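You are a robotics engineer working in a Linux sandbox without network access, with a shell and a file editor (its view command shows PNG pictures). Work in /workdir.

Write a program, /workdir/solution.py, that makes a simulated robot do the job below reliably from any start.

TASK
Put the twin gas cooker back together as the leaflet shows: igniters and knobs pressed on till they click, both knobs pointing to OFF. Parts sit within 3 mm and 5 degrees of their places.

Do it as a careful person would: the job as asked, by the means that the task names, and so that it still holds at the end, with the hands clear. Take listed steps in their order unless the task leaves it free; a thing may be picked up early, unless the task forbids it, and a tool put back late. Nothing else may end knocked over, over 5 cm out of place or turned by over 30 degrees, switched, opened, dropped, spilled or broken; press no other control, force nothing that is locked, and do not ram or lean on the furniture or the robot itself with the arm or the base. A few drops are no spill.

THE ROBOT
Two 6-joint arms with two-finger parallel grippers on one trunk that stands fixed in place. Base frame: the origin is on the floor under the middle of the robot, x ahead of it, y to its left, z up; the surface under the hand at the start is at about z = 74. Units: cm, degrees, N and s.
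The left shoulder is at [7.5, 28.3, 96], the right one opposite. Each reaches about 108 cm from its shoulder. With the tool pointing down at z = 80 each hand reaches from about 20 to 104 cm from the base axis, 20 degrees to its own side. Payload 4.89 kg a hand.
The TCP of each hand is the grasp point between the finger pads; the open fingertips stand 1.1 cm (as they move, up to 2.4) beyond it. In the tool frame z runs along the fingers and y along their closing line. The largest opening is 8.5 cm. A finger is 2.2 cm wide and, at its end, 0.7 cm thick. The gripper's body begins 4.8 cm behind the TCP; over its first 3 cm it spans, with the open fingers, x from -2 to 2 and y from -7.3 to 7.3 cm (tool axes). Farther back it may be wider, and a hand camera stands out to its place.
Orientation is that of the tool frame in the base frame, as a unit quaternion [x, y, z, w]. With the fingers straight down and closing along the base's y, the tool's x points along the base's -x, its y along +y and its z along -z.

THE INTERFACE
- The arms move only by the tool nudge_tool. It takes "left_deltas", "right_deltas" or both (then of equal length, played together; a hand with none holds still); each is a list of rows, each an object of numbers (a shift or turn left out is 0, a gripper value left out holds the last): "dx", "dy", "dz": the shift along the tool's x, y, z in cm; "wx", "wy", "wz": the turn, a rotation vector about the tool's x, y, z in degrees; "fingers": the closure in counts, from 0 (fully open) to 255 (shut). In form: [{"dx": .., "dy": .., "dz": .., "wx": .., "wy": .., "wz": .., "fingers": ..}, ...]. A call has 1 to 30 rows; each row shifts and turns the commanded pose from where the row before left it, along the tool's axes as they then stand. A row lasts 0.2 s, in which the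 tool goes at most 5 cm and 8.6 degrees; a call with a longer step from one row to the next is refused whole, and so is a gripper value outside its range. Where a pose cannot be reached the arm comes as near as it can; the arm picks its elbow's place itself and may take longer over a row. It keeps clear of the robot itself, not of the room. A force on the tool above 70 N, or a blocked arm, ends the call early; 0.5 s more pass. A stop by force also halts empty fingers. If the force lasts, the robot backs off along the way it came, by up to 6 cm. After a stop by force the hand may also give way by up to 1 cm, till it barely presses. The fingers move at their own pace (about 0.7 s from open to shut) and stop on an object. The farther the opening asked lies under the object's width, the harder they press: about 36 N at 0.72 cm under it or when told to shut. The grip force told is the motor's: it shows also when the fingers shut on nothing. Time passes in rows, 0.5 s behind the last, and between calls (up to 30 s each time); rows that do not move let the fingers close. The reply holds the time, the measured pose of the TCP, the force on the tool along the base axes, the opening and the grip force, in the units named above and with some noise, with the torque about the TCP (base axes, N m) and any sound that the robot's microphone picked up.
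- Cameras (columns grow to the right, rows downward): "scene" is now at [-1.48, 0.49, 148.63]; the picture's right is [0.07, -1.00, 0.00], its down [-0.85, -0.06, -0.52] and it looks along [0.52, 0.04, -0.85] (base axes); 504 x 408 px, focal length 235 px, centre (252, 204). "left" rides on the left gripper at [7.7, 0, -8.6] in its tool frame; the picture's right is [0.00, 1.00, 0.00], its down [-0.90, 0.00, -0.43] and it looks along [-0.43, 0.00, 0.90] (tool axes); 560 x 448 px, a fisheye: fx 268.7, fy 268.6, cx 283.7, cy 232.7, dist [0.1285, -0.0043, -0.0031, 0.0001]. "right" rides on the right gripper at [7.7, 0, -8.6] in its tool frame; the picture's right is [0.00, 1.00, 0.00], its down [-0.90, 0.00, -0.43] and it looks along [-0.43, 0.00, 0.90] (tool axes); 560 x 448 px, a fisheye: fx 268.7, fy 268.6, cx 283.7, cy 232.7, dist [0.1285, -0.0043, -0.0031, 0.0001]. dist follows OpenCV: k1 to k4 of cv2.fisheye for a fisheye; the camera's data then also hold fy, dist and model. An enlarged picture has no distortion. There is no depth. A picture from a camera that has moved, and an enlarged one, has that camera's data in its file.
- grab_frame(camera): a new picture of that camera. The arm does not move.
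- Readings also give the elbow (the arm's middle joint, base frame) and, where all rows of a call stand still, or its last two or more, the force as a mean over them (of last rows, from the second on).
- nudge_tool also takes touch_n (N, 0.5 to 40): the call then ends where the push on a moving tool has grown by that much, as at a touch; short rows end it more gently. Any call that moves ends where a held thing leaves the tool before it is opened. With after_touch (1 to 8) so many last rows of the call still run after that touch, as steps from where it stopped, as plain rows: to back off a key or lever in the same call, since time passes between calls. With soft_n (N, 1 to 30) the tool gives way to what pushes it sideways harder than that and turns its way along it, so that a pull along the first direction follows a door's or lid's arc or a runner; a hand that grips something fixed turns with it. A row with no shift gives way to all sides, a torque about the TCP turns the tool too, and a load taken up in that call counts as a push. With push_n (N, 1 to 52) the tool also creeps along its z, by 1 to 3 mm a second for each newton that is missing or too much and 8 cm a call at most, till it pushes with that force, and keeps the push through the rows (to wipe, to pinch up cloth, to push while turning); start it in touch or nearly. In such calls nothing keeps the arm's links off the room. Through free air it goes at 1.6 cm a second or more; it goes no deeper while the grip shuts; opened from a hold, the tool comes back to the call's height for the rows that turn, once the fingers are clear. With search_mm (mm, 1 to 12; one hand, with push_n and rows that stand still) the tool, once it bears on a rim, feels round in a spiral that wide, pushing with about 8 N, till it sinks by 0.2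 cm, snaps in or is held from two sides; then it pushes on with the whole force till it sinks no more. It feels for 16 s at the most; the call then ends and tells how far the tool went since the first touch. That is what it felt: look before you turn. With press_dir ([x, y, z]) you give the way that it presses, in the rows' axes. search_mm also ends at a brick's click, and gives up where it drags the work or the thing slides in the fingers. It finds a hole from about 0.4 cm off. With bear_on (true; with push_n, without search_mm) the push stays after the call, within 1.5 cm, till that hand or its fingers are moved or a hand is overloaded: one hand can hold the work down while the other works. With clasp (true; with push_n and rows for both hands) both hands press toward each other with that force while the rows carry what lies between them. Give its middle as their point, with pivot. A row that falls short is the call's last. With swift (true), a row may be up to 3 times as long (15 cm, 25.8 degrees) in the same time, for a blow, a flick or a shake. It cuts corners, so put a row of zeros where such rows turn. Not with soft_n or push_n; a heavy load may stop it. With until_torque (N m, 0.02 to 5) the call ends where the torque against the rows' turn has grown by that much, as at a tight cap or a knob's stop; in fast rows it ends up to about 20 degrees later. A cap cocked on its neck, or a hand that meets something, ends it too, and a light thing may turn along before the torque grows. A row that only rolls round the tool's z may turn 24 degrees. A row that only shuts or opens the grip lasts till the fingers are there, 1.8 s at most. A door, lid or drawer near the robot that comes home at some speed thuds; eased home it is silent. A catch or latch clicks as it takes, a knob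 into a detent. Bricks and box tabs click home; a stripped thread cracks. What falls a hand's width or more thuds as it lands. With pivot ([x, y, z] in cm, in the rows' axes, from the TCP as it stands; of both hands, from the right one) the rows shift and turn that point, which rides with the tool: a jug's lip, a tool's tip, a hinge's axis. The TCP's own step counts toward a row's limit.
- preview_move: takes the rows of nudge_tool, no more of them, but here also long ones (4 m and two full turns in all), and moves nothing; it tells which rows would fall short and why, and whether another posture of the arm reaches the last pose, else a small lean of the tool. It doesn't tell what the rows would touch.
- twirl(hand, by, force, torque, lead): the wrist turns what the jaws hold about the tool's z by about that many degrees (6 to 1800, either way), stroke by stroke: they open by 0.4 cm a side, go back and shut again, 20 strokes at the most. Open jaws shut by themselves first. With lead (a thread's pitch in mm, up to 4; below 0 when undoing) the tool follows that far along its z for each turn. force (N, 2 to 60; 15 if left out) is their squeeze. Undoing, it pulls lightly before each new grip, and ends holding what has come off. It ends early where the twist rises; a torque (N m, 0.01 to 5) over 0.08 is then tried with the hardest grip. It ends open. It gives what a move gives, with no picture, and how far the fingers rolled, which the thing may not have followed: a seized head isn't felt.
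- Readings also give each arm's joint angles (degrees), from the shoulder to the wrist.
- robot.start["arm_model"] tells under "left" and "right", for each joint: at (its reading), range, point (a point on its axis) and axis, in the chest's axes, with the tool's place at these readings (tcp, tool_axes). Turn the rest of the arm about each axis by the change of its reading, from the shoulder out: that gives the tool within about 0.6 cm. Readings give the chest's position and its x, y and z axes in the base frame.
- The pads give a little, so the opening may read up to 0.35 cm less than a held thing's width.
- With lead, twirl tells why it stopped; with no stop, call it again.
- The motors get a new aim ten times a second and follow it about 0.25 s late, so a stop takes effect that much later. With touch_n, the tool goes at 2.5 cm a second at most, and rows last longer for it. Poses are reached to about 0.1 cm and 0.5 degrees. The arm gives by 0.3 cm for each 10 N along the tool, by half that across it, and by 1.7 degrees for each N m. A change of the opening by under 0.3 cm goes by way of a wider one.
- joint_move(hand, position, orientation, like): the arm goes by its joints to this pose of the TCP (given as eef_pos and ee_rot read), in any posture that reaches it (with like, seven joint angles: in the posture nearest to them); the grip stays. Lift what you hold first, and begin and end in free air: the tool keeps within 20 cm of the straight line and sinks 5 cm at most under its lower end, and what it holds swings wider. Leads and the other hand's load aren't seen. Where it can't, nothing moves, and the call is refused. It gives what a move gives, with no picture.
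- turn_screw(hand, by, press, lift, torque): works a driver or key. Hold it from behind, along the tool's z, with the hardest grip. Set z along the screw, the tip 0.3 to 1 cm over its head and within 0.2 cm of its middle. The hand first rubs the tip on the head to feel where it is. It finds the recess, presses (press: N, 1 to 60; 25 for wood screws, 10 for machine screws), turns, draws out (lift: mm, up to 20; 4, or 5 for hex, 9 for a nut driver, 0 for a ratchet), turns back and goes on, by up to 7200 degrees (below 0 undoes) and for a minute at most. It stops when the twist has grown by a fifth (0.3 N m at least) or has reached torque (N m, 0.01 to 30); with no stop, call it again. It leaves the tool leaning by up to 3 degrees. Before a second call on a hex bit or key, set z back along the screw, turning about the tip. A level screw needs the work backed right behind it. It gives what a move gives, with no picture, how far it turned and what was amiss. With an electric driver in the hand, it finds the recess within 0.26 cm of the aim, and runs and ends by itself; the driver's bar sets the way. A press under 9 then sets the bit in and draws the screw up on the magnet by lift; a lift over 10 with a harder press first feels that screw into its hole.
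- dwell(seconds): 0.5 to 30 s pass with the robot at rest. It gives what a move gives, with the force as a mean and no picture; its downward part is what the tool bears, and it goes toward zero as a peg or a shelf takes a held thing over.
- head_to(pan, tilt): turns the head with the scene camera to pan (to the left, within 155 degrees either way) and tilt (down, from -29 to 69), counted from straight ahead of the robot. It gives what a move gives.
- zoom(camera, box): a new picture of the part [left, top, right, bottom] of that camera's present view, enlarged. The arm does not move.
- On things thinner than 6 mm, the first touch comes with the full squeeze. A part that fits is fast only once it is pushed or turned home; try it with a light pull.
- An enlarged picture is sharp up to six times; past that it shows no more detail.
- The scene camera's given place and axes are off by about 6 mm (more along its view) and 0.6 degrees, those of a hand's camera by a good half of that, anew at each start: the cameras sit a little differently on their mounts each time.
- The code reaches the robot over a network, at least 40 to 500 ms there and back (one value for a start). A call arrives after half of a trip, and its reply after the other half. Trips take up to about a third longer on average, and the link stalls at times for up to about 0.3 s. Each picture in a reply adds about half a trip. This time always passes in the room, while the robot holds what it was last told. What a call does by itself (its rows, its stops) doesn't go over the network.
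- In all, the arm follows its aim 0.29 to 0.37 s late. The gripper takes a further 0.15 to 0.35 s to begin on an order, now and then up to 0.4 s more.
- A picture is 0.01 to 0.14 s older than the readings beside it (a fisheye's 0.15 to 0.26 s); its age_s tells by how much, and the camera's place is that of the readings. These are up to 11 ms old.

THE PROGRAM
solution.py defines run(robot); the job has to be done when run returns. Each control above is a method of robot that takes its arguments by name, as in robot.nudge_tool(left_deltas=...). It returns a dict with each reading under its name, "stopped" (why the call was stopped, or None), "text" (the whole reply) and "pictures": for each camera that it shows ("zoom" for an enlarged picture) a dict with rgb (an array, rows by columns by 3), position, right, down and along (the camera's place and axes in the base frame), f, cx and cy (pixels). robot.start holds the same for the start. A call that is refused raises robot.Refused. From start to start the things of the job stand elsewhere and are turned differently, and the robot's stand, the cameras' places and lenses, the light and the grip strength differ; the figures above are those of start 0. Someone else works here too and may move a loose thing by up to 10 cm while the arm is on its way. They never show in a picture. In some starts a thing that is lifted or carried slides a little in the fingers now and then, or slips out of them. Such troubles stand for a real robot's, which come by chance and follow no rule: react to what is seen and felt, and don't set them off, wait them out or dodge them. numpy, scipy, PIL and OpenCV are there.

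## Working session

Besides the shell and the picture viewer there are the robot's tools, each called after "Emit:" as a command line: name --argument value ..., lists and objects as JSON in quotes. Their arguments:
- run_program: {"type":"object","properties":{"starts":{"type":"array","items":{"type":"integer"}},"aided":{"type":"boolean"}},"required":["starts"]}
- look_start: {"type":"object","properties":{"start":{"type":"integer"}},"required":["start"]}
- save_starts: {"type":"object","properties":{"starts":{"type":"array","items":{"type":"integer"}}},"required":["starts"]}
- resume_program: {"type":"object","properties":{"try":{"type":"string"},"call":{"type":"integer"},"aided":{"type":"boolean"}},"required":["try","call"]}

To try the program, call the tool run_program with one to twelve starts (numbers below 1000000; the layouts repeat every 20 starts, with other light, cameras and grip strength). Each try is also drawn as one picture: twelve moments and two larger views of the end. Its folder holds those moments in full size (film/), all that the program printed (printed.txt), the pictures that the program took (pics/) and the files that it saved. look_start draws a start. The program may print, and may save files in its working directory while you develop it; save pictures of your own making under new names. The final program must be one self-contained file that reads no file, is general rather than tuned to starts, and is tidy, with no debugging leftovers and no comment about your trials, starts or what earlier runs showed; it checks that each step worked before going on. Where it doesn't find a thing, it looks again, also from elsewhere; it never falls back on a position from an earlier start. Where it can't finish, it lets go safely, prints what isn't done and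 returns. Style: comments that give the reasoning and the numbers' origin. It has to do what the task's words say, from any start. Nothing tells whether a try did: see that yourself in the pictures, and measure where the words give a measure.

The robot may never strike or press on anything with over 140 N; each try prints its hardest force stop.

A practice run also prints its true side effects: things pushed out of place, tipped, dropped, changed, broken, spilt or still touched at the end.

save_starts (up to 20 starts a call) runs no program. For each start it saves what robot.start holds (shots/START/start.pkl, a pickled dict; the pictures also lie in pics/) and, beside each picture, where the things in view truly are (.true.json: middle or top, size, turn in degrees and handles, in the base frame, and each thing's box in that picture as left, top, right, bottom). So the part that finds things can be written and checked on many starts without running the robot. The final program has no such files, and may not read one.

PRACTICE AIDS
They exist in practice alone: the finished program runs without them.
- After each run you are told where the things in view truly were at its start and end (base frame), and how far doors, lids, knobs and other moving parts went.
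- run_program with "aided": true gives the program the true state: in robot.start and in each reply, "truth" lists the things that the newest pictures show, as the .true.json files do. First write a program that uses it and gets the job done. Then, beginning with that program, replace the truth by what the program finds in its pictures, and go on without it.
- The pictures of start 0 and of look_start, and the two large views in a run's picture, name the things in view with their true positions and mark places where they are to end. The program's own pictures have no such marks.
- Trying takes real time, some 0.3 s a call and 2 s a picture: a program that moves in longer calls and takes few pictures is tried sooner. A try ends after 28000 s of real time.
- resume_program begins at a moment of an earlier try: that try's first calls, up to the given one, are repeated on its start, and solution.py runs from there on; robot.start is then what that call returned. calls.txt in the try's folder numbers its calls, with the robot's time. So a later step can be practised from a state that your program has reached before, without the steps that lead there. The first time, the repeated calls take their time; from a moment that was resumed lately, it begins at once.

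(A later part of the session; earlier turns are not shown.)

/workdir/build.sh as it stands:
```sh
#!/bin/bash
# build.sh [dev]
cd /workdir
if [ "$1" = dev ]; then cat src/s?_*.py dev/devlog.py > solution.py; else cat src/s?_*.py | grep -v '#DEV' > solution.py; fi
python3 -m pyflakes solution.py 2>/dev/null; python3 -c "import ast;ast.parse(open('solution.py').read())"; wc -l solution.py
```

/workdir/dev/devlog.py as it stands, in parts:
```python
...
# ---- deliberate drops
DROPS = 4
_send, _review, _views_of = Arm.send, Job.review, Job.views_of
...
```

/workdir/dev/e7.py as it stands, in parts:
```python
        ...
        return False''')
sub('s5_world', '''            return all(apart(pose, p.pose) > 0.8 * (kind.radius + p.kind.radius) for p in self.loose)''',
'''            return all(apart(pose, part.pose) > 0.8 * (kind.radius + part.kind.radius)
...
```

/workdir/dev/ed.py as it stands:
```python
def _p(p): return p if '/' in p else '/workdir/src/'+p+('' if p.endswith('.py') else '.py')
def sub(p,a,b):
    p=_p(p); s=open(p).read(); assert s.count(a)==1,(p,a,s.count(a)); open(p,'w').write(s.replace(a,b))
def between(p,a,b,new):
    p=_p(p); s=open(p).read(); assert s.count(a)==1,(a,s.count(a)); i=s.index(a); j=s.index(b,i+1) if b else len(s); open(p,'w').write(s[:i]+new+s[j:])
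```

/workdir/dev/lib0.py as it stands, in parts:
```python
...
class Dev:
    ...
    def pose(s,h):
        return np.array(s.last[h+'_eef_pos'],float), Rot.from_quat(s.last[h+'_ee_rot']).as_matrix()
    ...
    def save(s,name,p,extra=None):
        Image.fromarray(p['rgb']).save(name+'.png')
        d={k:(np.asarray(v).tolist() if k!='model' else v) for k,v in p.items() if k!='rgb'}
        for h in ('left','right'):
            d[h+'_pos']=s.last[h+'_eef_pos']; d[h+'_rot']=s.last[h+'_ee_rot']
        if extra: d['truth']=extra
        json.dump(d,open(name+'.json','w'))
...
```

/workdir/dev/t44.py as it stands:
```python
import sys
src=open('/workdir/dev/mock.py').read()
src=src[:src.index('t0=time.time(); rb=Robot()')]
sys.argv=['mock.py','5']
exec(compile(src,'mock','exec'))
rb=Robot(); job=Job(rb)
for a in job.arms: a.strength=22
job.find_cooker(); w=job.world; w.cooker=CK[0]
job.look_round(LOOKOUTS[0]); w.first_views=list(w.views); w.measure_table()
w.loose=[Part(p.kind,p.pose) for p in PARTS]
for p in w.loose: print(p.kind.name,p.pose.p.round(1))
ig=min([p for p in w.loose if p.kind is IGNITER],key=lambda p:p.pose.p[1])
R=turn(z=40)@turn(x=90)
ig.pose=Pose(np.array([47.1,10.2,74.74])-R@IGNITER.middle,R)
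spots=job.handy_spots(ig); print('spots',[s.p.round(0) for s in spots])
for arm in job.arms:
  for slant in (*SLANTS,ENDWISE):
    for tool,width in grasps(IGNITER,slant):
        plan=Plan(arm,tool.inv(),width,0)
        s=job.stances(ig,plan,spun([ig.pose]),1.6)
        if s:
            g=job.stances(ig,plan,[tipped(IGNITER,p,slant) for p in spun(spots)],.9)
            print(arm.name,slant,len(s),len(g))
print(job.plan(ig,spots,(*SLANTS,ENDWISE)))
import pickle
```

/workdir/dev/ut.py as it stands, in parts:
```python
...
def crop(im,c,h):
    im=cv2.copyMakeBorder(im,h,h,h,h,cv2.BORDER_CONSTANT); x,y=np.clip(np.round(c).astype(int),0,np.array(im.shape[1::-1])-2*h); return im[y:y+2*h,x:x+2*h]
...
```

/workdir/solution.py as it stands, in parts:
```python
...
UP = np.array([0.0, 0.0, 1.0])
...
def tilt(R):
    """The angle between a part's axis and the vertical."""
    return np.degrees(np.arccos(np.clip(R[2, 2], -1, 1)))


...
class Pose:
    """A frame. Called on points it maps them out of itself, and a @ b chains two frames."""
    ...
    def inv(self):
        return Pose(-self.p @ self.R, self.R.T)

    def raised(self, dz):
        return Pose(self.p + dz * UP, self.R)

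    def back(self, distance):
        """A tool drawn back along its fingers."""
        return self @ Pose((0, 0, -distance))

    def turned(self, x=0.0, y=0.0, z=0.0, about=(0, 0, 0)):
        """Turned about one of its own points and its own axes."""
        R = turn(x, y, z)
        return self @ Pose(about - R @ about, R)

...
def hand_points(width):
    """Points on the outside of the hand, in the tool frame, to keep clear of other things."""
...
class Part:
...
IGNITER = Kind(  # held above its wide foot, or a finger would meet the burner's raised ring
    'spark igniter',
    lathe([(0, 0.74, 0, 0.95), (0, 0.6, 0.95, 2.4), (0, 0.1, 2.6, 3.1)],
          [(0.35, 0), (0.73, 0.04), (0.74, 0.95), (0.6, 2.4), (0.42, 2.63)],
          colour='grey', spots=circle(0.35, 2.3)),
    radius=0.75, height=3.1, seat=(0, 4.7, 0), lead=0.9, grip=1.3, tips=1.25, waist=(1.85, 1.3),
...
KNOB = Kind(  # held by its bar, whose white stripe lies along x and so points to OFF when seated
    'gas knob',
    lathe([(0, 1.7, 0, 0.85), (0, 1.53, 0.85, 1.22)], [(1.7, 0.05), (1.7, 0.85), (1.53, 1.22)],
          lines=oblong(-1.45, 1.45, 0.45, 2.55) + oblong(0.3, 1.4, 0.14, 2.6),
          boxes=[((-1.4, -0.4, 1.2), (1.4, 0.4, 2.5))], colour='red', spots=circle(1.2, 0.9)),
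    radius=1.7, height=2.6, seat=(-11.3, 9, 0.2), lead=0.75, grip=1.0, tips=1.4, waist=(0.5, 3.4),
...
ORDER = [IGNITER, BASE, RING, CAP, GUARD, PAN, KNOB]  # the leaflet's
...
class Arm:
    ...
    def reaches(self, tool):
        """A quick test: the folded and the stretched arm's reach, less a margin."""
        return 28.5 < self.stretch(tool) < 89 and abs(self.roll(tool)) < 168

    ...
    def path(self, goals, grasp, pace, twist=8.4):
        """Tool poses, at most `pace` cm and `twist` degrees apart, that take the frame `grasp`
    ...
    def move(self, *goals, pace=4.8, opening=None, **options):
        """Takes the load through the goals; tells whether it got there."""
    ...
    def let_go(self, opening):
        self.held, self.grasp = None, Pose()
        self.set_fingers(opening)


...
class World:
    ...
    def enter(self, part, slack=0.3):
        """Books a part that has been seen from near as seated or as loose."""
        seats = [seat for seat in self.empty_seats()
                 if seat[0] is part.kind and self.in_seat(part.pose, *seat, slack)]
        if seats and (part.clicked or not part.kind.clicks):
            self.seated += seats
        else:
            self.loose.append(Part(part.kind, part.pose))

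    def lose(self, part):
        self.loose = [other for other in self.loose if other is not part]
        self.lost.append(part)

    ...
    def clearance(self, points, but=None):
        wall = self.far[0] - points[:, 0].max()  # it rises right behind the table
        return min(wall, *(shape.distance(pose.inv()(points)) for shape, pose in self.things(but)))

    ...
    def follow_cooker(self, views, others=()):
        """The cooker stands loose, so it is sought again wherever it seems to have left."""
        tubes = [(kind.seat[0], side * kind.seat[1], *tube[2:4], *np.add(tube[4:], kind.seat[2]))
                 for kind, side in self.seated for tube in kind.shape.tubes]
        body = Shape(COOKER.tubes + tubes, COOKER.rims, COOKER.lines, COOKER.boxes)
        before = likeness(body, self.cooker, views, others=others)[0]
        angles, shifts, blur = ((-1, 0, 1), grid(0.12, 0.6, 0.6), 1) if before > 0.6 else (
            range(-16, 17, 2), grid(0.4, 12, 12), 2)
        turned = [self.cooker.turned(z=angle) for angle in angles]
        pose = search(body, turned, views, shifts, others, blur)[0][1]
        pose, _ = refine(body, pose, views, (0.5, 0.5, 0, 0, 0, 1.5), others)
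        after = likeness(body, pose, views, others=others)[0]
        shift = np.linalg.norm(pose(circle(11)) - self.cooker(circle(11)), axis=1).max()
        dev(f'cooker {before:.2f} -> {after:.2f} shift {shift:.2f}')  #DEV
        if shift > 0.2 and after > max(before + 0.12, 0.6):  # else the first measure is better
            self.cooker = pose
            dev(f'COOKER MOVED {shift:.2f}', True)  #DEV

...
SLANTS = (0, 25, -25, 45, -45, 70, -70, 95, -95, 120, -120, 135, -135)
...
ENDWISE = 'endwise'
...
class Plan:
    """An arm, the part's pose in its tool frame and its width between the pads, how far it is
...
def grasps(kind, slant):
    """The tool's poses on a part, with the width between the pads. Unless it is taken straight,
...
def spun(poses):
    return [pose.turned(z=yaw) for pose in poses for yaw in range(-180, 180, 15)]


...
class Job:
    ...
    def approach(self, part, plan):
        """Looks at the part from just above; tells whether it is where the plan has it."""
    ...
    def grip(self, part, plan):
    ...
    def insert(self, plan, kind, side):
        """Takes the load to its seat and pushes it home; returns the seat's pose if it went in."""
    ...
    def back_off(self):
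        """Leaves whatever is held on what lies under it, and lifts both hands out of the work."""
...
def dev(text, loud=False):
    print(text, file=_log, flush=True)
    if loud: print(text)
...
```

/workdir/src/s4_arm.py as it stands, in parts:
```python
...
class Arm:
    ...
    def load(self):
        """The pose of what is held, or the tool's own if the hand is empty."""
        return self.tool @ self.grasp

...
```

```bash
cd /workdir; ls runs | tail -60 | tr '\n' ' '; python3 - <<'EOF'
import json,glob
f=sorted(glob.glob('/workdir/runs/026_start612/*.json'))[-1]
d=json.load(open(f)); print(f); 
for t in d['truth']: print(t)
EOF
grep -h '^cooker ' runs/02[2-7]_*/log.txt | awk '$6>0.15' | sort -k6 -n | awk '{printf "%s>%s:%s  ", $2,$4,$6}'; grep -h '^cooker ' runs/02[2-7]_*/log.txt | wc -l
```

```text
016_start333 016_start337 017_start327 018_start400 018_start415 018_start416 018_start418 019_start400 019_start415 019_start416 019_start418 020_start500 020_start501 020_start502 020_start503 021_start504 021_start505 021_start507 021_start508 021_start514 021_start521 022_start600 022_start601 022_start602 022_start603 022_start604 022_start605 022_start606 022_start607 022_start608 022_start609 022_start610 022_start611 023_start607 024_start607 025_start607 026_start607 026_start612 026_start613 026_start614 026_start615 026_start616 026_start617 026_start618 026_start619 026_start627 026_start629 026_start631 027_start700 027_start701 027_start702 027_start703 027_start704 027_start705 027_start706 027_start707 027_start708 027_start709 027_start710 027_start711 /workdir/runs/026_start612/084_look_round_.json
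{'name': 'cooker body', 'centre': [52.6, 11.6, 77.2], 'size': [36.0, 26.0, 6.4], 'yaw': -93.0, 'tilt': 0, 'foot_top_z': [74.0, 80.4]}
{'name': 'burner base', 'centre': [55.1, 20.4, 80.2], 'size': [5.2, 4.9, 2.4], 'yaw': -147.0, 'tilt': 0, 'foot_top_z': [79.0, 81.4]}
{'name': 'flame ring', 'centre': [55.2, 20.4, 81.6], 'size': [4.8, 4.8, 1.7], 'yaw': 150.0, 'tilt': 0, 'foot_top_z': [80.8, 82.5]}
{'name': 'burner cap', 'centre': [55.1, 20.4, 82.5], 'size': [5.4, 5.4, 1.2], 'yaw': -164.0, 'tilt': 0, 'foot_top_z': [81.9, 83.0]}
{'name': 'wind guard', 'centre': [55.1, 20.4, 81.6], 'size': [13.6, 13.6, 5.2], 'yaw': 44.0, 'tilt': 0, 'foot_top_z': [79.0, 84.2]}
{'name': 'crepe pan', 'centre': [55.1, 20.4, 84.7], 'size': [16.0, 16.0, 2.5], 'yaw': 164.0, 'tilt': 0, 'foot_top_z': [83.5, 86.0]}
{'name': 'burner base', 'centre': [54.1, 2.5, 80.2], 'size': [5.2, 4.9, 2.4], 'yaw': -157.0, 'tilt': 0, 'foot_top_z': [79.0, 81.4]}
{'name': 'flame ring', 'centre': [54.1, 2.5, 81.6], 'size': [4.8, 4.8, 1.7], 'yaw': -41.0, 'tilt': 0, 'foot_top_z': [80.8, 82.5]}
{'name': 'burner cap', 'centre': [54.1, 2.4, 82.5], 'size': [5.4, 5.4, 1.2], 'yaw': -77.0, 'tilt': 0, 'foot_top_z': [81.9, 83.0]}
{'name': 'wind guard', 'centre': [54.0, 2.5, 81.6], 'size': [13.6, 13.6, 5.2], 'yaw': -142.0, 'tilt': 0, 'foot_top_z': [79.0, 84.2]}
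{'name': 'crepe pan', 'centre': [54.1, 2.4, 84.7], 'size': [16.0, 16.0, 2.5], 'yaw': 172.0, 'tilt': 0, 'foot_top_z': [83.5, 86.0]}
{'name': 'gas knob', 'centre': [42.8, 3.1, 80.5], 'size': [3.4, 3.4, 2.6], 'yaw': -93.0, 'tilt': 0, 'foot_top_z': [79.2, 81.8]}
{'name': 'gas knob', 'centre': [43.8, 21.1, 80.5], 'size': [3.4, 3.4, 2.6], 'yaw': -93.0, 'tilt': 0, 'foot_top_z': [79.2, 81.8]}
{'name': 'leaflet', 'centre': [77.9, 10.0, 87.3], 'size': [42.0, 19.3, 26.5], 'yaw': -90.0, 'tilt': 0, 'foot_top_z': [74.0, 100.5]}
0.47>0.46:0.16  0.56>0.54:0.16  0.78>0.79:0.16  0.93>0.91:0.16  0.95>0.94:0.16  0.44>0.43:0.17  0.75>0.72:0.17  0.78>0.78:0.17  0.79>0.75:0.17  0.86>0.83:0.17  0.95>0.94:0.17  0.81>0.79:0.18  0.82>0.84:0.18  0.86>0.82:0.18  0.91>0.94:0.18  0.18>0.17:0.19  0.52>0.53:0.19  0.87>0.87:0.19  0.89>0.87:0.19  0.90>0.84:0.19  0.92>0.85:0.19  0.14>0.15:0.20  0.32>0.30:0.20  0.37>0.37:0.20  0.44>0.43:0.20  0.53>0.53:0.20  0.84>0.81:0.20  0.84>0.82:0.20  0.96>0.83:0.20  0.75>0.74:0.21  0.79>0.78:0.21  0.79>0.79:0.21  0.97>0.89:0.21  0.81>0.69:0.22  0.15>0.14:0.24  0.86>0.77:0.24  0.88>0.89:0.24  0.24>0.23:0.25  0.87>0.86:0.25  0.20>0.19:0.26  0.59>0.60:0.26  0.90>0.91:0.26  0.48>0.49:0.27  0.80>0.79:0.27  0.85>0.87:0.27  0.87>0.86:0.27  0.87>0.88:0.27  0.88>0.84:0.29  0.91>0.95:0.31  0.78>0.95:0.35  0.79>0.76:0.35  0.68>0.56:0.36  0.62>0.75:0.38  0.74>0.72:0.38  0.84>0.95:0.40  0.06>0.06:0.70  0.20>0.20:0.86  0.20>0.20:0.88  0.18>0.18:0.89  0.22>0.22:0.89  0.20>0.20:0.90  0.21>0.20:0.90  0.22>0.21:0.90  0.18>0.18:0.91  0.22>0.22:0.91  0.07>0.06:1.69  0.29>0.09:3.50  0.09>0.02:3.62  0.07>0.07:3.67  0.08>0.04:4.00  0.22>0.03:4.00  0.21>0.08:4.12  0.21>0.24:4.27  0.12>0.12:4.28  0.21>0.15:4.43  0.21>0.07:4.46  0.21>0.05:4.50  0.22>0.06:4.50  0.24>0.03:4.58  0.21>0.24:4.59  0.20>0.07:4.71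  0.16>0.09:4.78  0.21>0.07:4.81  0.11>0.03:5.14  0.28>0.10:5.14  0.24>0.04:5.15  0.26>0.04:5.26  0.13>0.01:5.32  0.13>0.05:5.92  0.24>0.02:5.93  0.22>0.03:6.18  0.22>0.06:6.22  0.15>0.03:6.88  0.18>0.03:6.89  0.20>0.04:6.93  0.15>0.03:6.96  0.38>0.17:7.09  0.21>0.36:7.11  0.22>0.04:7.13  0.14>0.00:7.14  0.14>0.03:7.14  0.21>0.00:10.12  0.15>0.00:11.89  581
```

```bash
cd /workdir; grep -n -B8 -A3 'COOKER MOVED 0.38' runs/027_start709/log.txt | cut -c1-220; grep -h '^cooker ' runs/02[2-7]_*/log.txt | awk '{b=int($2*10)/10; n[b]++} END {for (k in n) print k, n[k]}' | sort -n; for f in runs/02[2-7]_*/log.txt; do grep -v '^    ' $f | awk '/^==/ {k=$3} /^review|^check/ {k="review"} /^cooker / {print k, $2}'; done | awk '{n[$1]++; s[$1]+=$2; if ($2<0.75) l[$1]++} END {for (k in n) print k, n[k], s[k]/n[k], l[k]}'
```

```text
417-    grip/move l t 741.1 [30.17, -28.85, 77.77] y-49 t0.1 F [0.1, 0.4, -0.3] T [0.01, 0.0, 0.01] w 2.59 {'touch_n': 5}  
418-    grip/set_fingers l t 742.7 [30.17, -28.85, 77.78] y-49 t0.1 F [0.7, -0.3, 0.1] T [0.02, -0.01, -0.04] w 0.99   
419-    lift/move l t 744.7 [30.24, -28.83, 79.71] y-49 t0.1 F [0.6, -0.5, -0.9] T [0.01, -0.05, 0.0] w 0.99   
420-    travel/move l t 751.1 [42.1, -8.5, 86.7] y180 t0.3 F [0.0, 0.0, -0.6] T [0.0, 0.04, 0.02] w 0.99   
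421-    pic 082_study_grasp_knob
422-grasp gas knob 0.83 change [-0.02 -0.07 -0.37] [ 0.  -0.1 -0.2] 
423-    pic 083_insert_knob
424-cooker 0.62 -> 0.75 shift 0.38
425:COOKER MOVED 0.38
426-    lower/move l t 754.5 [42.35, -8.51, 84.48] y-179 t0.3 F [0.3, 0.1, -0.4] T [0.01, 0.0, -0.04] w 0.99   
427-    lower/move l t 756.9 [42.29, -8.53, 83.4] y-179 t0.5 F [-1.4, 0.5, -2.5] T [-0.01, -0.19, 0.01] w 0.99 {'touch_n': 3} stopped in row 7 (left hand): the force on the tool changed by as much ['heard: snap']
428-touch gap 0.05
0 5
0.1 19
0.2 38
0.3 3
0.4 4
0.5 6
0.6 3
0.7 33
0.8 294
0.9 176
pan 83 0.289277 77
guard 76 0.810395 7
cap 76 0.875658 
base 79 0.872658 
ring 81 0.889136 
knob 114 0.892895 2
igniter 72 0.897222 
```

View /workdir/runs/027_start709/083_insert_knob.png

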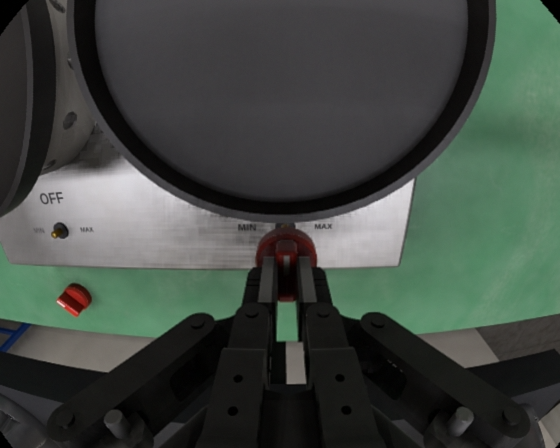

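```bash
cd /workdir; python3 - <<'EOF'
import sys; sys.path.insert(0,'dev')
from ed import *
sub('s5_world',"""        if shift > 0.2 and after > max(before + 0.12, 0.6):  # else the first measure is better
""","""        # The first measure was made with more views, so it stands unless the misfit is halved.
        if shift > 0.2 and 1 - after < (1 - before) / 2:
""")
sub('s5_world',"""        \"\"\"Books a part that has been seen from near as seated or as loose.\"\"\"
""","""        \"\"\"Books a part that has been seen from near as seated or as loose.\"\"\"
        if part.clicked and part.kind.clicks:  # its catch holds it more exactly than it is seen
            slack = 0.4
""")
EOF
./build.sh dev; sed -i 's/^DROPS = 4/DROPS = 0/' solution.py; cd dev; python3 - <<'EOF'
s=open('t44.py').read()
s=s.replace("spots=job.handy_spots","[p for p in w.loose if p.kind is KNOB and p.pose.p[1]>0][0].pose=Pose((39,3,74))\nspots=job.handy_spots")
s+='''
for slant in (*SLANTS,ENDWISE):
  for tool,width in grasps(IGNITER,slant):
    plan=Plan(job.arms[0],tool.inv(),width,0); out=[]
    for fr in spun([ig.pose]):
        t=plan.tool(fr); pts=t(hand_points(width+1.6)); slope=180-tilt(t.R)
        if slope<62: out.append('%d:z%.2f r%d c%.2f'%(slope,pts[:,2].min()-74,job.arms[0].reaches(t),w.clearance(pts,ig)))
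    print(slant,out)
'''
open('t44.py','w').write(s)
EOF
python3 t44.py | tail -32 | cut -c1-200
```

```text
1814 solution.py
gas knob [42.8  6.6 74. ]
spark igniter [44.1 11.4 74. ]
gas knob [ 62.9 -31.7  74. ]
spots [array([42., 11., 74.]), array([42., 15., 74.]), array([38., 11., 74.]), array([46., 19., 74.]), array([38., 15., 74.]), array([42., 19., 74.]), array([50., 19., 74.]), array([38., 19., 74.]), a
None
0 []
25 []
25 []
-25 []
-25 []
45 ['59:z-1.90 r1 c0.00', '52:z-1.66 r1 c0.00', '46:z-1.26 r1 c0.00', '44:z-0.73 r1 c0.00', '46:z-1.26 r1 c0.00', '52:z-1.66 r1 c0.00', '59:z-1.90 r0 c0.00']
45 ['59:z-1.15 r1 c0.00', '52:z-0.74 r1 c0.00', '46:z-0.24 r1 c0.00', '44:z0.33 r1 c0.00', '46:z-0.24 r1 c0.00', '52:z-0.74 r1 c0.00', '59:z-1.15 r0 c0.00']
-45 ['59:z-1.15 r1 c0.00', '52:z-0.74 r1 c0.00', '46:z-0.24 r1 c0.00', '44:z0.33 r1 c0.00', '46:z-0.24 r1 c0.00', '52:z-0.74 r1 c0.00', '59:z-1.15 r1 c0.00']
-45 ['59:z-1.90 r1 c0.00', '52:z-1.66 r1 c0.00', '46:z-1.26 r1 c0.00', '44:z-0.73 r1 c0.00', '46:z-1.26 r1 c0.00', '52:z-1.66 r1 c0.00', '59:z-1.90 r1 c0.00']
70 ['61:z-1.81 r1 c0.00', '48:z-1.45 r1 c0.00', '35:z-1.12 r1 c0.00', '24:z-0.66 r1 c0.00', '19:z-0.11 r1 c0.00', '24:z-0.66 r1 c0.00', '35:z-1.12 r0 c0.00', '48:z-1.45 r0 c0.00', '61:z-1.81 r0 c0.00'
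70 ['61:z-1.55 r1 c0.00', '48:z-1.09 r1 c0.00', '35:z-0.67 r1 c0.00', '24:z-0.16 r1 c0.00', '19:z0.41 r1 c0.00', '24:z-0.16 r1 c0.00', '35:z-0.67 r0 c0.17', '48:z-1.09 r0 c0.00', '61:z-1.55 r0 c0.00']
-70 ['61:z-1.55 r1 c0.00', '48:z-1.09 r1 c0.00', '35:z-0.67 r1 c0.00', '24:z-0.16 r1 c0.00', '19:z0.41 r1 c0.00', '24:z-0.16 r1 c0.00', '35:z-0.67 r1 c0.17', '48:z-1.09 r1 c0.00', '61:z-1.55 r1 c0.75'
-70 ['61:z-1.81 r1 c0.00', '48:z-1.45 r1 c0.00', '35:z-1.12 r1 c0.00', '24:z-0.66 r1 c0.00', '19:z-0.11 r1 c0.00', '24:z-0.66 r1 c0.00', '35:z-1.12 r1 c0.00', '48:z-1.45 r1 c0.00', '61:z-1.81 r1 c0.00
95 ['60:z-1.36 r1 c0.00', '45:z-1.03 r1 c0.00', '30:z-0.61 r1 c0.00', '15:z-0.09 r1 c0.00', '5:z0.48 r1 c0.00', '15:z-0.09 r1 c0.00', '30:z-0.61 r1 c0.00', '45:z-1.03 r0 c0.00', '60:z-1.36 r0 c0.11']
95 ['60:z-1.42 r1 c0.00', '45:z-1.12 r1 c0.00', '30:z-0.72 r1 c0.00', '15:z-0.22 r1 c0.00', '5:z0.35 r1 c0.00', '15:z-0.22 r1 c0.08', '30:z-0.72 r1 c0.40', '45:z-1.12 r0 c0.00', '60:z-1.42 r0 c0.93']
-95 ['60:z-1.42 r1 c0.00', '45:z-1.12 r1 c0.00', '30:z-0.72 r1 c0.00', '15:z-0.22 r1 c0.00', '5:z0.35 r1 c0.00', '15:z-0.22 r1 c0.08', '30:z-0.72 r1 c0.40', '45:z-1.12 r1 c0.00', '60:z-1.42 r1 c0.93']
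-95 ['60:z-1.36 r1 c0.00', '45:z-1.03 r1 c0.00', '30:z-0.61 r1 c0.00', '15:z-0.09 r1 c0.00', '5:z0.48 r1 c0.00', '15:z-0.09 r1 c0.00', '30:z-0.61 r1 c0.00', '45:z-1.03 r1 c0.00', '60:z-1.36 r1 c0.11']
120 ['52:z-1.11 r1 c0.00', '41:z-0.71 r1 c0.00', '33:z-0.20 r1 c0.00', '30:z0.37 r1 c0.00', '33:z-0.20 r1 c0.00', '41:z-0.71 r1 c0.00', '52:z-1.11 r1 c0.28']
120 ['52:z-1.64 r1 c0.00', '41:z-1.36 r1 c0.00', '33:z-0.93 r1 c0.00', '30:z-0.38 r1 c0.08', '33:z-0.93 r1 c0.27', '41:z-1.36 r1 c0.44', '52:z-1.64 r1 c0.71']
-120 ['52:z-1.64 r1 c0.00', '41:z-1.36 r1 c0.00', '33:z-0.93 r1 c0.00', '30:z-0.38 r1 c0.08', '33:z-0.93 r1 c0.27', '41:z-1.36 r1 c0.44', '52:z-1.64 r1 c0.71']
-120 ['52:z-1.11 r1 c0.00', '41:z-0.71 r1 c0.00', '33:z-0.20 r1 c0.00', '30:z0.37 r1 c0.00', '33:z-0.20 r1 c0.00', '41:z-0.71 r1 c0.00', '52:z-1.11 r1 c0.28']
135 ['60:z-1.15 r1 c0.00', '52:z-0.74 r1 c0.00', '46:z-0.24 r1 c0.00', '45:z0.33 r1 c0.00', '46:z-0.24 r1 c0.00', '52:z-0.74 r1 c0.21', '59:z-1.15 r1 c0.67']
135 ['60:z-1.90 r1 c0.30', '52:z-1.66 r1 c0.20', '46:z-1.26 r1 c0.13', '45:z-0.73 r1 c0.22', '46:z-1.26 r1 c0.30', '52:z-1.66 r1 c0.49', '59:z-1.90 r1 c0.77']
-135 ['59:z-1.90 r1 c0.30', '52:z-1.66 r1 c0.20', '46:z-1.26 r1 c0.13', '45:z-0.73 r1 c0.22', '46:z-1.26 r1 c0.30', '52:z-1.66 r1 c0.49', '60:z-1.90 r1 c0.77']
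-135 ['59:z-1.15 r1 c0.00', '52:z-0.74 r1 c0.00', '46:z-0.24 r1 c0.00', '45:z0.33 r1 c0.00', '46:z-0.24 r1 c0.00', '52:z-0.74 r1 c0.21', '60:z-1.15 r1 c0.67']
endwise ['0:z0.64 r1 c0.00', '15:z0.55 r1 c0.00', '30:z0.48 r1 c0.00', '45:z0.42 r1 c0.00', '60:z0.39 r1 c0.00', '60:z-3.46 r1 c0.00', '45:z-0.64 r1 c0.00', '30:z-0.27 r1 c0.00', '15:z0.16 r1 c0.00']
endwise ['0:z0.64 r1 c0.00', '15:z0.16 r1 c0.00', '30:z-0.27 r1 c0.00', '45:z-0.64 r1 c0.13', '60:z-0.91 r1 c0.00', '60:z-2.16 r1 c0.00', '45:z0.42 r1 c0.00', '30:z0.48 r1 c0.00', '15:z0.55 r1 c0.00']
```

```bash
cd /workdir; cat > dev/endwise_test.py <<'EOF'
# ---- endwise test
_assemble, _plan = Job.assemble, Job.plan
_st = {'n': 0}
def _plan2(job, part, targets, slants=(0,), carry=True):
    if len(slants) > 1 and _st['n'] == 0 and tilt(part.pose.R) > 45:
        _st['n'] = 1; slants = (ENDWISE,); dev('ENDWISE forced', True)
    return _plan(job, part, targets, slants, carry)
Job.plan = _plan2
def _assemble2(job):
    w = job.world
    part = max([p for p in w.loose if p.kind is IGNITER], key=lambda p: w.clearance(p.pose.p[None] + UP, p))
    plan = job.plan(part, [part.pose]); job.approach(part, plan); job.grip(part, plan); arm = plan.arm
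    up = arm.load.raised(1.2); arm.move(up); arm.move(up.turned(y=-45, about=IGNITER.middle)); arm.let_go(4); arm.move(arm.tool.back(6))
    w.lose(Part(IGNITER, up)); job.back_off()
    global ORDER
    _es = w.empty_seats
    w.empty_seats = lambda: [s for s in _es() if s[0] is IGNITER]
    _assemble(job)
Job.assemble = _assemble2
EOF
./build.sh dev; sed -i 's/^DROPS = 4/DROPS = 0/' solution.py; cat dev/endwise_test.py >> solution.py
```

```text
1814 solution.py
```

Emit:
run_program --starts '[612,613,616]' --aided true

```text
start 612: the program ran to its end; ended at 523 s after 222 calls; force stops 0; side effects: none; picture: runs/028_start612/film.png
truly, at the start (base frame, cm): cooker body middle [52.6, 11.6, 77.2], turned -93.0 degrees; burner base middle [45.1, 38.5, 75.2], turned -83.0 degrees; flame ring middle [32.5, 39.3, 74.8], turned 169.0 degrees; burner cap middle [57.4, 36.4, 74.6], turned -71.0 degrees; wind guard middle [40.9, 55.1, 76.6], turned 91.0 degrees; crepe pan middle [65.0, 51.0, 75.2], turned -178.0 degrees; burner base middle [42.1, -11.4, 75.2], turned 175.0 degrees; flame ring middle [62.4, -15.2, 74.8], turned -53.0 degrees; burner cap middle [45.7, -24.0, 74.6], turned -104.0 degrees; wind guard middle [59.8, -30.7, 76.6], turned -169.0 degrees; crepe pan middle [40.9, -39.2, 75.2], turned 101.0 degrees; spark igniter middle [29.6, 4.1, 75.5], turned 59.0 degrees; gas knob middle [38.0, -18.9, 75.3], turned 16.0 degrees; spark igniter middle [33.5, -6.5, 75.5], turned 76.0 degrees; gas knob middle [35.2, 28.7, 75.3], turned -180.0 degrees; leaflet middle [77.9, 10.0, 87.3], turned -90.0 degrees
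truly, at the end (base frame, cm): cooker body middle [52.6, 11.6, 77.2], turned -93.0 degrees; burner base middle [45.1, 38.5, 75.2], turned -83.0 degrees; flame ring middle [32.5, 39.3, 74.8], turned 169.0 degrees; burner cap middle [57.4, 36.4, 74.6], turned -71.0 degrees; wind guard middle [40.9, 55.1, 76.6], turned 91.0 degrees; crepe pan middle [65.0, 51.0, 75.2], turned -178.0 degrees; burner base middle [42.1, -11.4, 75.2], turned 175.0 degrees; flame ring middle [62.4, -15.2, 74.8], turned -53.0 degrees; burner cap middle [45.7, -24.0, 74.6], turned -104.0 degrees; wind guard middle [59.8, -30.7, 76.6], turned -169.0 degrees; crepe pan middle [40.9, -39.2, 75.2], turned 101.0 degrees; spark igniter middle [54.3, 6.8, 80.6], turned -109.0 degrees; gas knob middle [38.0, -18.9, 75.3], turned 16.0 degrees; spark igniter middle [54.9, 16.1, 80.6], turned 73.0 degrees; gas knob middle [35.2, 28.7, 75.3], turned -180.0 degrees; bottle plate middle [42.5, -84.0, 75.7], turned -94.0 degrees
grip [26.5, 29.6]
sighted spark igniter 0.37 [28.2  4.3 74.8] err [0.07 0.02 0.05] tilt 100.2/96 z [73.6, 75.7]
inspected spark igniter 0.60 n=3 [28.   4.3 74.7] err [-0.06  0.02  0.02] tilt 95.3/96 z [73.6, 75.7]
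ENDWISE forced
RESTAND spark igniter right tilt 95->90 tool 6->0 to [ 53. -19.  75.]
Looking again: the spark igniter has been moved but is not upright yet.
sighted spark igniter 0.46 [ 53.3 -17.6  74.9] err [ 0.26 -0.3   0.17] tilt 103.2/96 z [73.6, 75.7]
inspected spark igniter 0.60 n=3 [ 53.  -17.3  74.7] err [-0.01 -0.01 -0.  ] tilt 97.3/96 z [73.6, 75.7]
RESTAND spark igniter right tilt 97->22 tool 28->48 to [ 69. -19.  74.]
Looking again: the spark igniter has been moved but is not upright yet.
sighted spark igniter 0.76 [ 68.8 -19.   75.5] err [-0.64 -0.07  0.04] tilt 180.0/0 z [74.0, 77.1]
inspected spark igniter 0.82 n=3 [ 69.4 -18.9  75.5] err [-0.03  0.02  0.04] tilt 0.0/0 z [74.0, 77.1]
The cooker is together.

start 613: the program ran to its end; ended at 553 s after 209 calls; force stops 0; side effects: none; picture: runs/028_start613/film.png
truly, at the start (base frame, cm): cooker body middle [52.5, 4.4, 77.2], turned -90.0 degrees; burner base middle [41.3, 28.3, 75.2], turned 161.0 degrees; flame ring middle [32.9, 33.4, 74.8], turned -158.0 degrees; burner cap middle [50.6, 29.2, 74.6], turned -146.0 degrees; wind guard middle [40.1, 49.2, 76.6], turned -30.0 degrees; crepe pan middle [64.8, 46.2, 75.2], turned -120.0 degrees; burner base middle [31.9, -11.9, 75.2], turned 87.0 degrees; flame ring middle [63.7, -27.1, 74.8], turned -170.0 degrees; burner cap middle [41.5, -21.1, 74.6], turned -179.0 degrees; wind guard middle [59.6, -44.7, 76.6], turned -1.0 degrees; crepe pan middle [37.4, -36.4, 75.2], turned 79.0 degrees; spark igniter middle [34.1, 19.7, 75.5], turned -125.0 degrees; gas knob middle [31.0, 9.1, 75.3], turned -160.0 degrees; spark igniter middle [50.5, -20.0, 75.5], turned -67.0 degrees; gas knob middle [29.2, -1.8, 75.3],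 turned 115.0 degrees; leaflet middle [77.9, 5.0, 87.3], turned -90.0 degrees
truly, at the end (base frame, cm): cooker body middle [52.5, 4.4, 77.2], turned -90.0 degrees; burner base middle [41.3, 28.3, 75.2], turned 161.0 degrees; flame ring middle [32.9, 33.4, 74.8], turned -158.0 degrees; burner cap middle [50.6, 29.2, 74.6], turned -146.0 degrees; wind guard middle [40.1, 49.2, 76.6], turned -30.0 degrees; crepe pan middle [64.8, 46.2, 75.2], turned -120.0 degrees; burner base middle [31.9, -11.9, 75.2], turned 87.0 degrees; flame ring middle [63.7, -27.1, 74.8], turned -170.0 degrees; burner cap middle [41.5, -21.1, 74.6], turned -179.0 degrees; wind guard middle [59.6, -44.7, 76.6], turned -1.0 degrees; crepe pan middle [37.4, -36.4, 75.2], turned 79.0 degrees; spark igniter middle [54.5, 9.1, 80.6], turned -124.0 degrees; gas knob middle [31.0, 9.1, 75.3], turned -160.0 degrees; spark igniter middle [54.5, -0.3, 80.6], turned -56.0 degrees; gas knob middle [29.2, -1.8, 75.3], turned 115.0 degrees
grip [19.2, 19.7]
sighted spark igniter 0.32 [ 49.8 -20.2  75. ] err [0.86 0.31 0.34] tilt 100.9/96 z [73.6, 75.7]
inspected spark igniter 0.58 n=3 [ 48.9 -20.5  74.6] err [ 0.02  0.01 -0.05] tilt 96.8/96 z [73.6, 75.7]
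ENDWISE forced
RESTAND spark igniter right tilt 97->90 tool 8->0 to [ 54. -28.  75.]
Looking again: the spark igniter is not where it was seen.
sighted spark igniter 0.28 [ 49.9 -20.2  75. ] err [0.95 0.29 0.31] tilt 101.7/96 z [73.6, 75.7]
inspected spark igniter 0.59 n=3 [ 48.9 -20.5  74.7] err [0.01 0.01 0.  ] tilt 96.6/96 z [73.6, 75.7]
RESTAND spark igniter right tilt 97->22 tool 27->48 to [ 46. -28.  74.]
Looking again: the spark igniter has been moved but is not upright yet.
sighted spark igniter 0.69 [ 46.4 -28.1  75.5] err [-0.06 -0.03  0.03] tilt 0.0/0 z [74.0, 77.1]
inspected spark igniter 0.83 n=3 [ 46.5 -28.1  75.5] err [-0.01 -0.02  0.03] tilt 0.0/0 z [74.0, 77.1]
The cooker is together.

start 616: the program ran to its end; ended at 245 s after 157 calls; force stops 0; side effects: none; picture: runs/028_start616/film.png
truly, at the start (base frame, cm): cooker body middle [52.5, 0.0, 77.2], turned -90.0 degrees; burner base middle [42.4, 32.7, 75.2], turned -106.0 degrees; flame ring middle [52.3, 27.8, 74.8], turned -69.0 degrees; burner cap middle [67.9, 27.5, 74.6], turned 67.0 degrees; wind guard middle [41.0, 47.0, 76.6], turned -16.0 degrees; crepe pan middle [62.3, 44.9, 75.2], turned 48.0 degrees; burner base middle [34.0, -10.8, 75.2], turned -102.0 degrees; flame ring middle [58.6, -23.9, 74.8], turned 21.0 degrees; burner cap middle [35.3, -25.3, 74.6], turned -107.0 degrees; wind guard middle [63.2, -39.4, 76.6], turned -29.0 degrees; crepe pan middle [33.9, -45.6, 75.2], turned -123.0 degrees; spark igniter middle [47.4, -24.9, 75.5], turned 108.0 degrees; gas knob middle [31.7, 7.7, 75.3], turned 22.0 degrees; spark igniter middle [34.3, 14.9, 75.5], turned -50.0 degrees; gas knob middle [34.1, -1.0, 75.3], turned 103.0 degrees; leaflet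 middle [76.8, -0.9, 87.3], turned -90.0 degrees
truly, at the end (base frame, cm): cooker body middle [52.5, 0.0, 77.2], turned -90.0 degrees; burner base middle [42.4, 32.7, 75.2], turned -106.0 degrees; flame ring middle [52.3, 27.8, 74.8], turned -69.0 degrees; burner cap middle [67.9, 27.5, 74.6], turned 67.0 degrees; wind guard middle [41.0, 47.0, 76.6], turned -16.0 degrees; crepe pan middle [62.3, 44.9, 75.2], turned 48.0 degrees; burner base middle [34.0, -10.8, 75.2], turned -102.0 degrees; flame ring middle [58.6, -23.9, 74.8], turned 21.0 degrees; burner cap middle [35.3, -25.3, 74.6], turned -107.0 degrees; wind guard middle [63.2, -39.4, 76.6], turned -29.0 degrees; crepe pan middle [33.9, -45.6, 75.2], turned -123.0 degrees; spark igniter middle [45.8, -24.9, 74.7], turned 84.0 degrees; gas knob middle [31.7, 7.7, 75.3], turned 22.0 degrees; spark igniter middle [34.3, 14.9, 75.5], turned -50.0 degrees; gas knob middle [34.1, -1.0, 75.3], turned 103.0 degrees; leaflet middle [76.8, -0.9, 87.3], turned -90.0 degrees
grip [15.6, 14.9]
Looking again: the right arm was held up on its way.
Looking again: the right arm was held up on its way.
Looking again: the right arm was held up on its way.
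Looking again: the right arm was held up on its way.
Looking again: the right arm was held up on its way.
Looking again: the right arm was held up on its way.
Looking again: the right arm was held up on its way.
Looking again: the right arm was held up on its way.
Looking again: the right arm was held up on its way.
Looking again: the right arm was held up on its way.
Looking again: the right arm was held up on its way.
Looking again: the right arm was held up on its way.
Looking again: the right arm was held up on its way.
Looking again: the right arm was held up on its way.
Looking again: the right arm was held up on its way.
Looking again: the right arm was held up on its way.
Looking again: the right arm was held up on its way.
Looking again: the right arm was held up on its way.
Looking again: the right arm was held up on its way.
Looking again: the right arm was held up on its way.
Looking again: the right arm was held up on its way.
Looking again: the right arm was held up on its way.
Looking again: the right arm was held up on its way.
Looking again: the right arm was held up on its way.
Looking again: the right arm was held up on its way.
Looking again: the right arm was held up on its way.
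Looking again: the right arm was held up on its way.
Looking again: the right arm was held up on its way.
Looking again: the right arm was held up on its way.
Looking again: the right arm was held up on its way.
Looking again: the right arm was held up on its way.
Looking again: the right arm was held up on its way.
Looking again: the right arm was held up on its way.
Looking again: the right arm was held up on its way.
Looking again: the right arm was held up on its way.
Looking again: the right arm was held up on its way.
Looking again: the right arm was held up on its way.
Looking again: the right arm was held up on its way.
Looking again: the right arm was held up on its way.
Looking again: the right arm was held up on its way.
Looking again: the right arm was held up on its way.
Looking again: the right arm was held up on its way.
Not done: the right spark igniter, the left spark igniter.
```

```bash
cd /workdir; grep -n 'SETBACK' runs/028_start616/log.txt | head -3; n=$(grep -n 'SETBACK' runs/028_start616/log.txt | head -1 | cut -d: -f1); sed -n "$((n-22)),$((n+14))p" runs/028_start616/log.txt | cut -c1-330; grep -n 'close spark' runs/028_start61[23]/log.txt
```

```text
73:SETBACK the right arm was held up on its way
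76:SETBACK the right arm was held up on its way
79:SETBACK the right arm was held up on its way
found crepe pan 0.97 [62.2 44.7 74. ]
found crepe pan 0.96 [ 33.9 -45.6  74. ]
found burner cap 0.97 [ 35.3 -25.3  74. ]
found burner cap 0.94 [67.9 27.5 74. ]
found burner base 0.86 [ 34.  -10.8  74. ]
found burner base 0.76 [42.3 32.5 74. ]
found wind guard 0.87 [41.1 46.8 74. ]
found wind guard 0.86 [ 63.3 -39.6  74. ]
found spark igniter 0.77 [34.3 14.8 74. ]
found spark igniter 0.58 [ 47.4 -24.9  74. ]
    travel/move r t 133.2 [47.44, -25.01, 83.07] y-0 t0.3 F [-0.1, 0.6, 0.0] T [-0.04, -0.01, -0.01] w 2.93   
    pic 019_approach_
close spark igniter 0.81 moved 0.02 err [-0.02 -0.    0.06] tilt 0.0/0 z [74.0, 77.1]
    grip/move r t 135.4 [47.47, -24.98, 80.03] y-0 t0.3 F [-0.2, 0.7, -0.2] T [0.02, -0.01, -0.02] w 2.93   
    grip/move r t 138.0 [47.37, -24.97, 77.69] y-0 t0.3 F [0.0, 0.3, 0.5] T [-0.02, -0.02, -0.02] w 2.93 {'touch_n': 5}  
    grip/set_fingers r t 139.7 [47.37, -24.98, 77.71] y0 t0.4 F [-0.4, -0.8, 0.8] T [0.02, 0.03, -0.01] w 1.35   
    _assemble2/move r t 141.1 [47.35, -24.98, 78.93] y0 t0.4 F [-0.8, -1.0, -0.4] T [0.02, 0.01, -0.01] w 1.35   
    _assemble2/move r t 143.9 [45.88, -24.99, 78.3] y0 t45.2 F [-0.1, 0.7, -0.4] T [0.01, 0.01, 0.03] w 1.35   
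    let_go/set_fingers r t 145.3 [45.89, -24.99, 78.3] y0 t45.2 F [-0.2, -0.3, 0.1] T [0.0, -0.02, 0.01] w 4.06   
    _assemble2/move r t 146.5 [41.93, -25.02, 82.18] y0 t45.2 F [-0.8, 0.4, 0.0] T [0.0, -0.02, 0.03] w 4.06   ["right hand out of reach, approached as far as the arm can: row 2 (row 2: the arm would meet the robot's body; short by 0.4 cm and 0.0 degrees)"]
    back_off/move r t 147.5 [41.97, -25.02, 82.18] y0 t45.2 F [0.7, 0.3, 0.2] T [0.02, 0.01, 0.01] w 4.06   ["right hand out of reach, approached as far as the arm can: row 1 (row 1: the arm would meet the robot's body; short by 1.5 cm and 0.0 degrees)"]
    travel/move r t 148.8 [41.96, -25.02, 82.17] y0 t45.2 F [0.0, -0.6, 0.1] T [-0.03, 0.01, 0.0] w 4.06   ["right hand out of reach, approached as far as the arm can: row 2 (row 2: the arm would meet the robot's body; short by 2.1 cm and 3.0 degrees)"]
SETBACK the right arm was held up on its way
    back_off/move r t 149.8 [41.97, -25.02, 82.17] y0 t45.2 F [0.6, 0.0, -0.6] T [0.02, -0.01, 0.0] w 4.06   ["right hand out of reach, approached as far as the arm can: row 1 (row 1: the arm would meet the robot's body; short by 1.6 cm and 0.0 degrees)"]
    travel/move r t 151.0 [41.96, -25.02, 82.17] y0 t45.2 F [-0.1, 0.4, -0.6] T [0.02, 0.0, 0.01] w 4.06   ["right hand out of reach, approached as far as the arm can: row 2 (row 2: the arm would meet the robot's body; short by 2.1 cm and 3.0 degrees)"]
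SETBACK the right arm was held up on its way
    back_off/move r t 152.0 [41.97, -25.02, 82.18] y0 t45.2 F [1.1, -0.3, -0.1] T [-0.03, -0.02, -0.04] w 4.06   ["right hand out of reach, approached as far as the arm can: row 1 (row 1: the arm would meet the robot's body; short by 1.5 cm and 0.0 degrees)"]
    travel/move r t 153.3 [41.96, -25.02, 82.17] y0 t45.2 F [-0.4, -0.3, -0.3] T [-0.02, 0.02, 0.0] w 4.06   ["right hand out of reach, approached as far as the arm can: row 2 (row 2: the arm would meet the robot's body; short by 2.1 cm and 3.0 degrees)"]
SETBACK the right arm was held up on its way
    back_off/move r t 154.3 [41.97, -25.02, 82.18] y0 t45.2 F [-0.7, -0.2, 0.4] T [-0.02, -0.03, 0.01] w 4.06   ["right hand out of reach, approached as far as the arm can: row 1 (row 1: the arm would meet the robot's body; short by 1.5 cm and 0.0 degrees)"]
    travel/move r t 155.6 [41.97, -25.02, 82.17] y0 t45.2 F [0.2, 0.4, 0.1] T [-0.01, -0.01, 0.01] w 4.06   ["right hand out of reach, approached as far as the arm can: row 2 (row 2: the arm would meet the robot's body; short by 2.1 cm and 3.0 degrees)"]
SETBACK the right arm was held up on its way
    back_off/move r t 156.6 [41.97, -25.02, 82.18] y0 t45.2 F [0.0, -0.4, -0.5] T [0.03, -0.03, -0.02] w 4.06   ["right hand out of reach, approached as far as the arm can: row 1 (row 1: the arm would meet the robot's body; short by 1.5 cm and 0.0 degrees)"]
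    travel/move r t 157.8 [41.96, -25.02, 82.17] y0 t45.2 F [-0.9, 0.5, 0.2] T [-0.01, -0.06, 0.0] w 4.06   ["right hand out of reach, approached as far as the arm can: row 2 (row 2: the arm would meet the robot's body; short by 2.1 cm and 3.0 degrees)"]
SETBACK the right arm was held up on its way
    back_off/move r t 158.8 [41.97, -25.02, 82.17] y0 t45.2 F [-0.6, 0.3, 0.5] T [0.0, -0.04, 0.0] w 4.06   ["right hand out of reach, approached as far as the arm can: row 1 (row 1: the arm would meet the robot's body; short by 1.5 cm and 0.0 degrees)"]
    travel/move r t 160.1 [41.97, -25.02, 82.17] y0 t45.2 F [0.3, 0.5, -0.5] T [-0.01, -0.02, 0.01] w 4.06   ["right hand out of reach, approached as far as the arm can: row 2 (row 2: the arm would meet the robot's body; short by 2.1 cm and 3.0 degrees)"]
runs/028_start612/log.txt:63:close spark igniter 0.87 moved 0.01 err [ 0.   -0.    0.04] tilt 0.0/0 z [74.0, 77.1]
runs/028_start612/log.txt:112:close spark igniter 0.50 moved 0.04 err [-0.05 -0.02  0.08] tilt 95.3/96 z [73.6, 75.7]
runs/028_start612/log.txt:162:close spark igniter 0.64 moved 0.02 err [-0.04 -0.02 -0.02] tilt 97.3/96 z [73.6, 75.7]
runs/028_start612/log.txt:213:close spark igniter 0.80 moved 0.01 err [-0.04  0.01  0.04] tilt 0.0/0 z [74.0, 77.1]
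runs/028_start612/log.txt:240:close spark igniter 0.80 moved 0.01 err [ 0.03 -0.    0.04] tilt 0.0/0 z [74.0, 77.1]
runs/028_start613/log.txt:63:close spark igniter 0.87 moved 0.11 err [-0.02  0.01  0.03] tilt 0.0/0 z [74.0, 77.1]
runs/028_start613/log.txt:110:close spark igniter 0.44 moved 0.04 err [ 0.04  0.04 -0.08] tilt 96.8/96 z [73.6, 75.7]
runs/028_start613/log.txt:150:close spark igniter 0.52 moved 0.01 err [ 0.01  0.02 -0.03] tilt 96.6/96 z [73.6, 75.7]
runs/028_start613/log.txt:200:close spark igniter 0.82 moved 0.03 err [ 0.01 -0.04  0.03] tilt 0.0/0 z [74.0, 77.1]
runs/028_start613/log.txt:227:close spark igniter 0.81 moved 0.04 err [-0.02 -0.02  0.03] tilt 0.0/0 z [74.0, 77.1]
```

```bash
cd /workdir; ls runs/028_start613/*.png | sed -n 19,36p | xargs -n1 basename | tr '\n' ' '; cat dev/u3.py | head -40; python3 - <<'EOF'
from PIL import Image
import glob
fs=sorted(glob.glob('/workdir/runs/028_start613/*approach*.png'))[1:3]+sorted(glob.glob('/workdir/runs/028_start612/*approach*.png'))[1:3]
im=Image.new('RGB',(4*400,400))
for i,f in enumerate(fs):
    a=Image.open(f); w,h=a.size; im.paste(a.crop((w//2-120,h//2-120,w//2+120,h//2+120)).resize((400,400),Image.LANCZOS),(400*i,0))
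im.save('/tmp/m.png'); print(fs,a.size)
EOF
```

```text
019_approach_.png 020_look_round_.png 021_look_round_.png 022_look_round_.png 023_look_round_.png 024_views_of_.png 025_views_of_.png 026_views_of_.png 027_approach_.png 028_look_round_.png 029_look_round_.png 030_look_round_.png 031_look_round_.png 032_views_of_.png 033_views_of_.png 034_views_of_.png 035_approach_.png 036_look_round_.png from u2 import *
def dev(*a):
    if a[0].startswith('flip'): print(a[0],end=' ')
exec(compile(open('/workdir/src/s5_world.py').read(),'s5','exec'))
def world_of(views,skip):
    T={(t['name'],*t['centre']):t for v in views for t in v.truth or []}.values()
    ck=true_cooker(T); w=World(ck,ck@Pose((20,0,-5))); w.views=views; lost=[]
    for k,p,t in true_parts(T):
        if skip(k,p,t): lost.append((k,p,t))
        else: w.loose.append(Part(k,p))
    return w,lost
['/workdir/runs/028_start613/027_approach_.png', '/workdir/runs/028_start613/035_approach_.png', '/workdir/runs/028_start612/027_approach_.png', '/workdir/runs/028_start612/035_approach_.png'] (560, 560)
```

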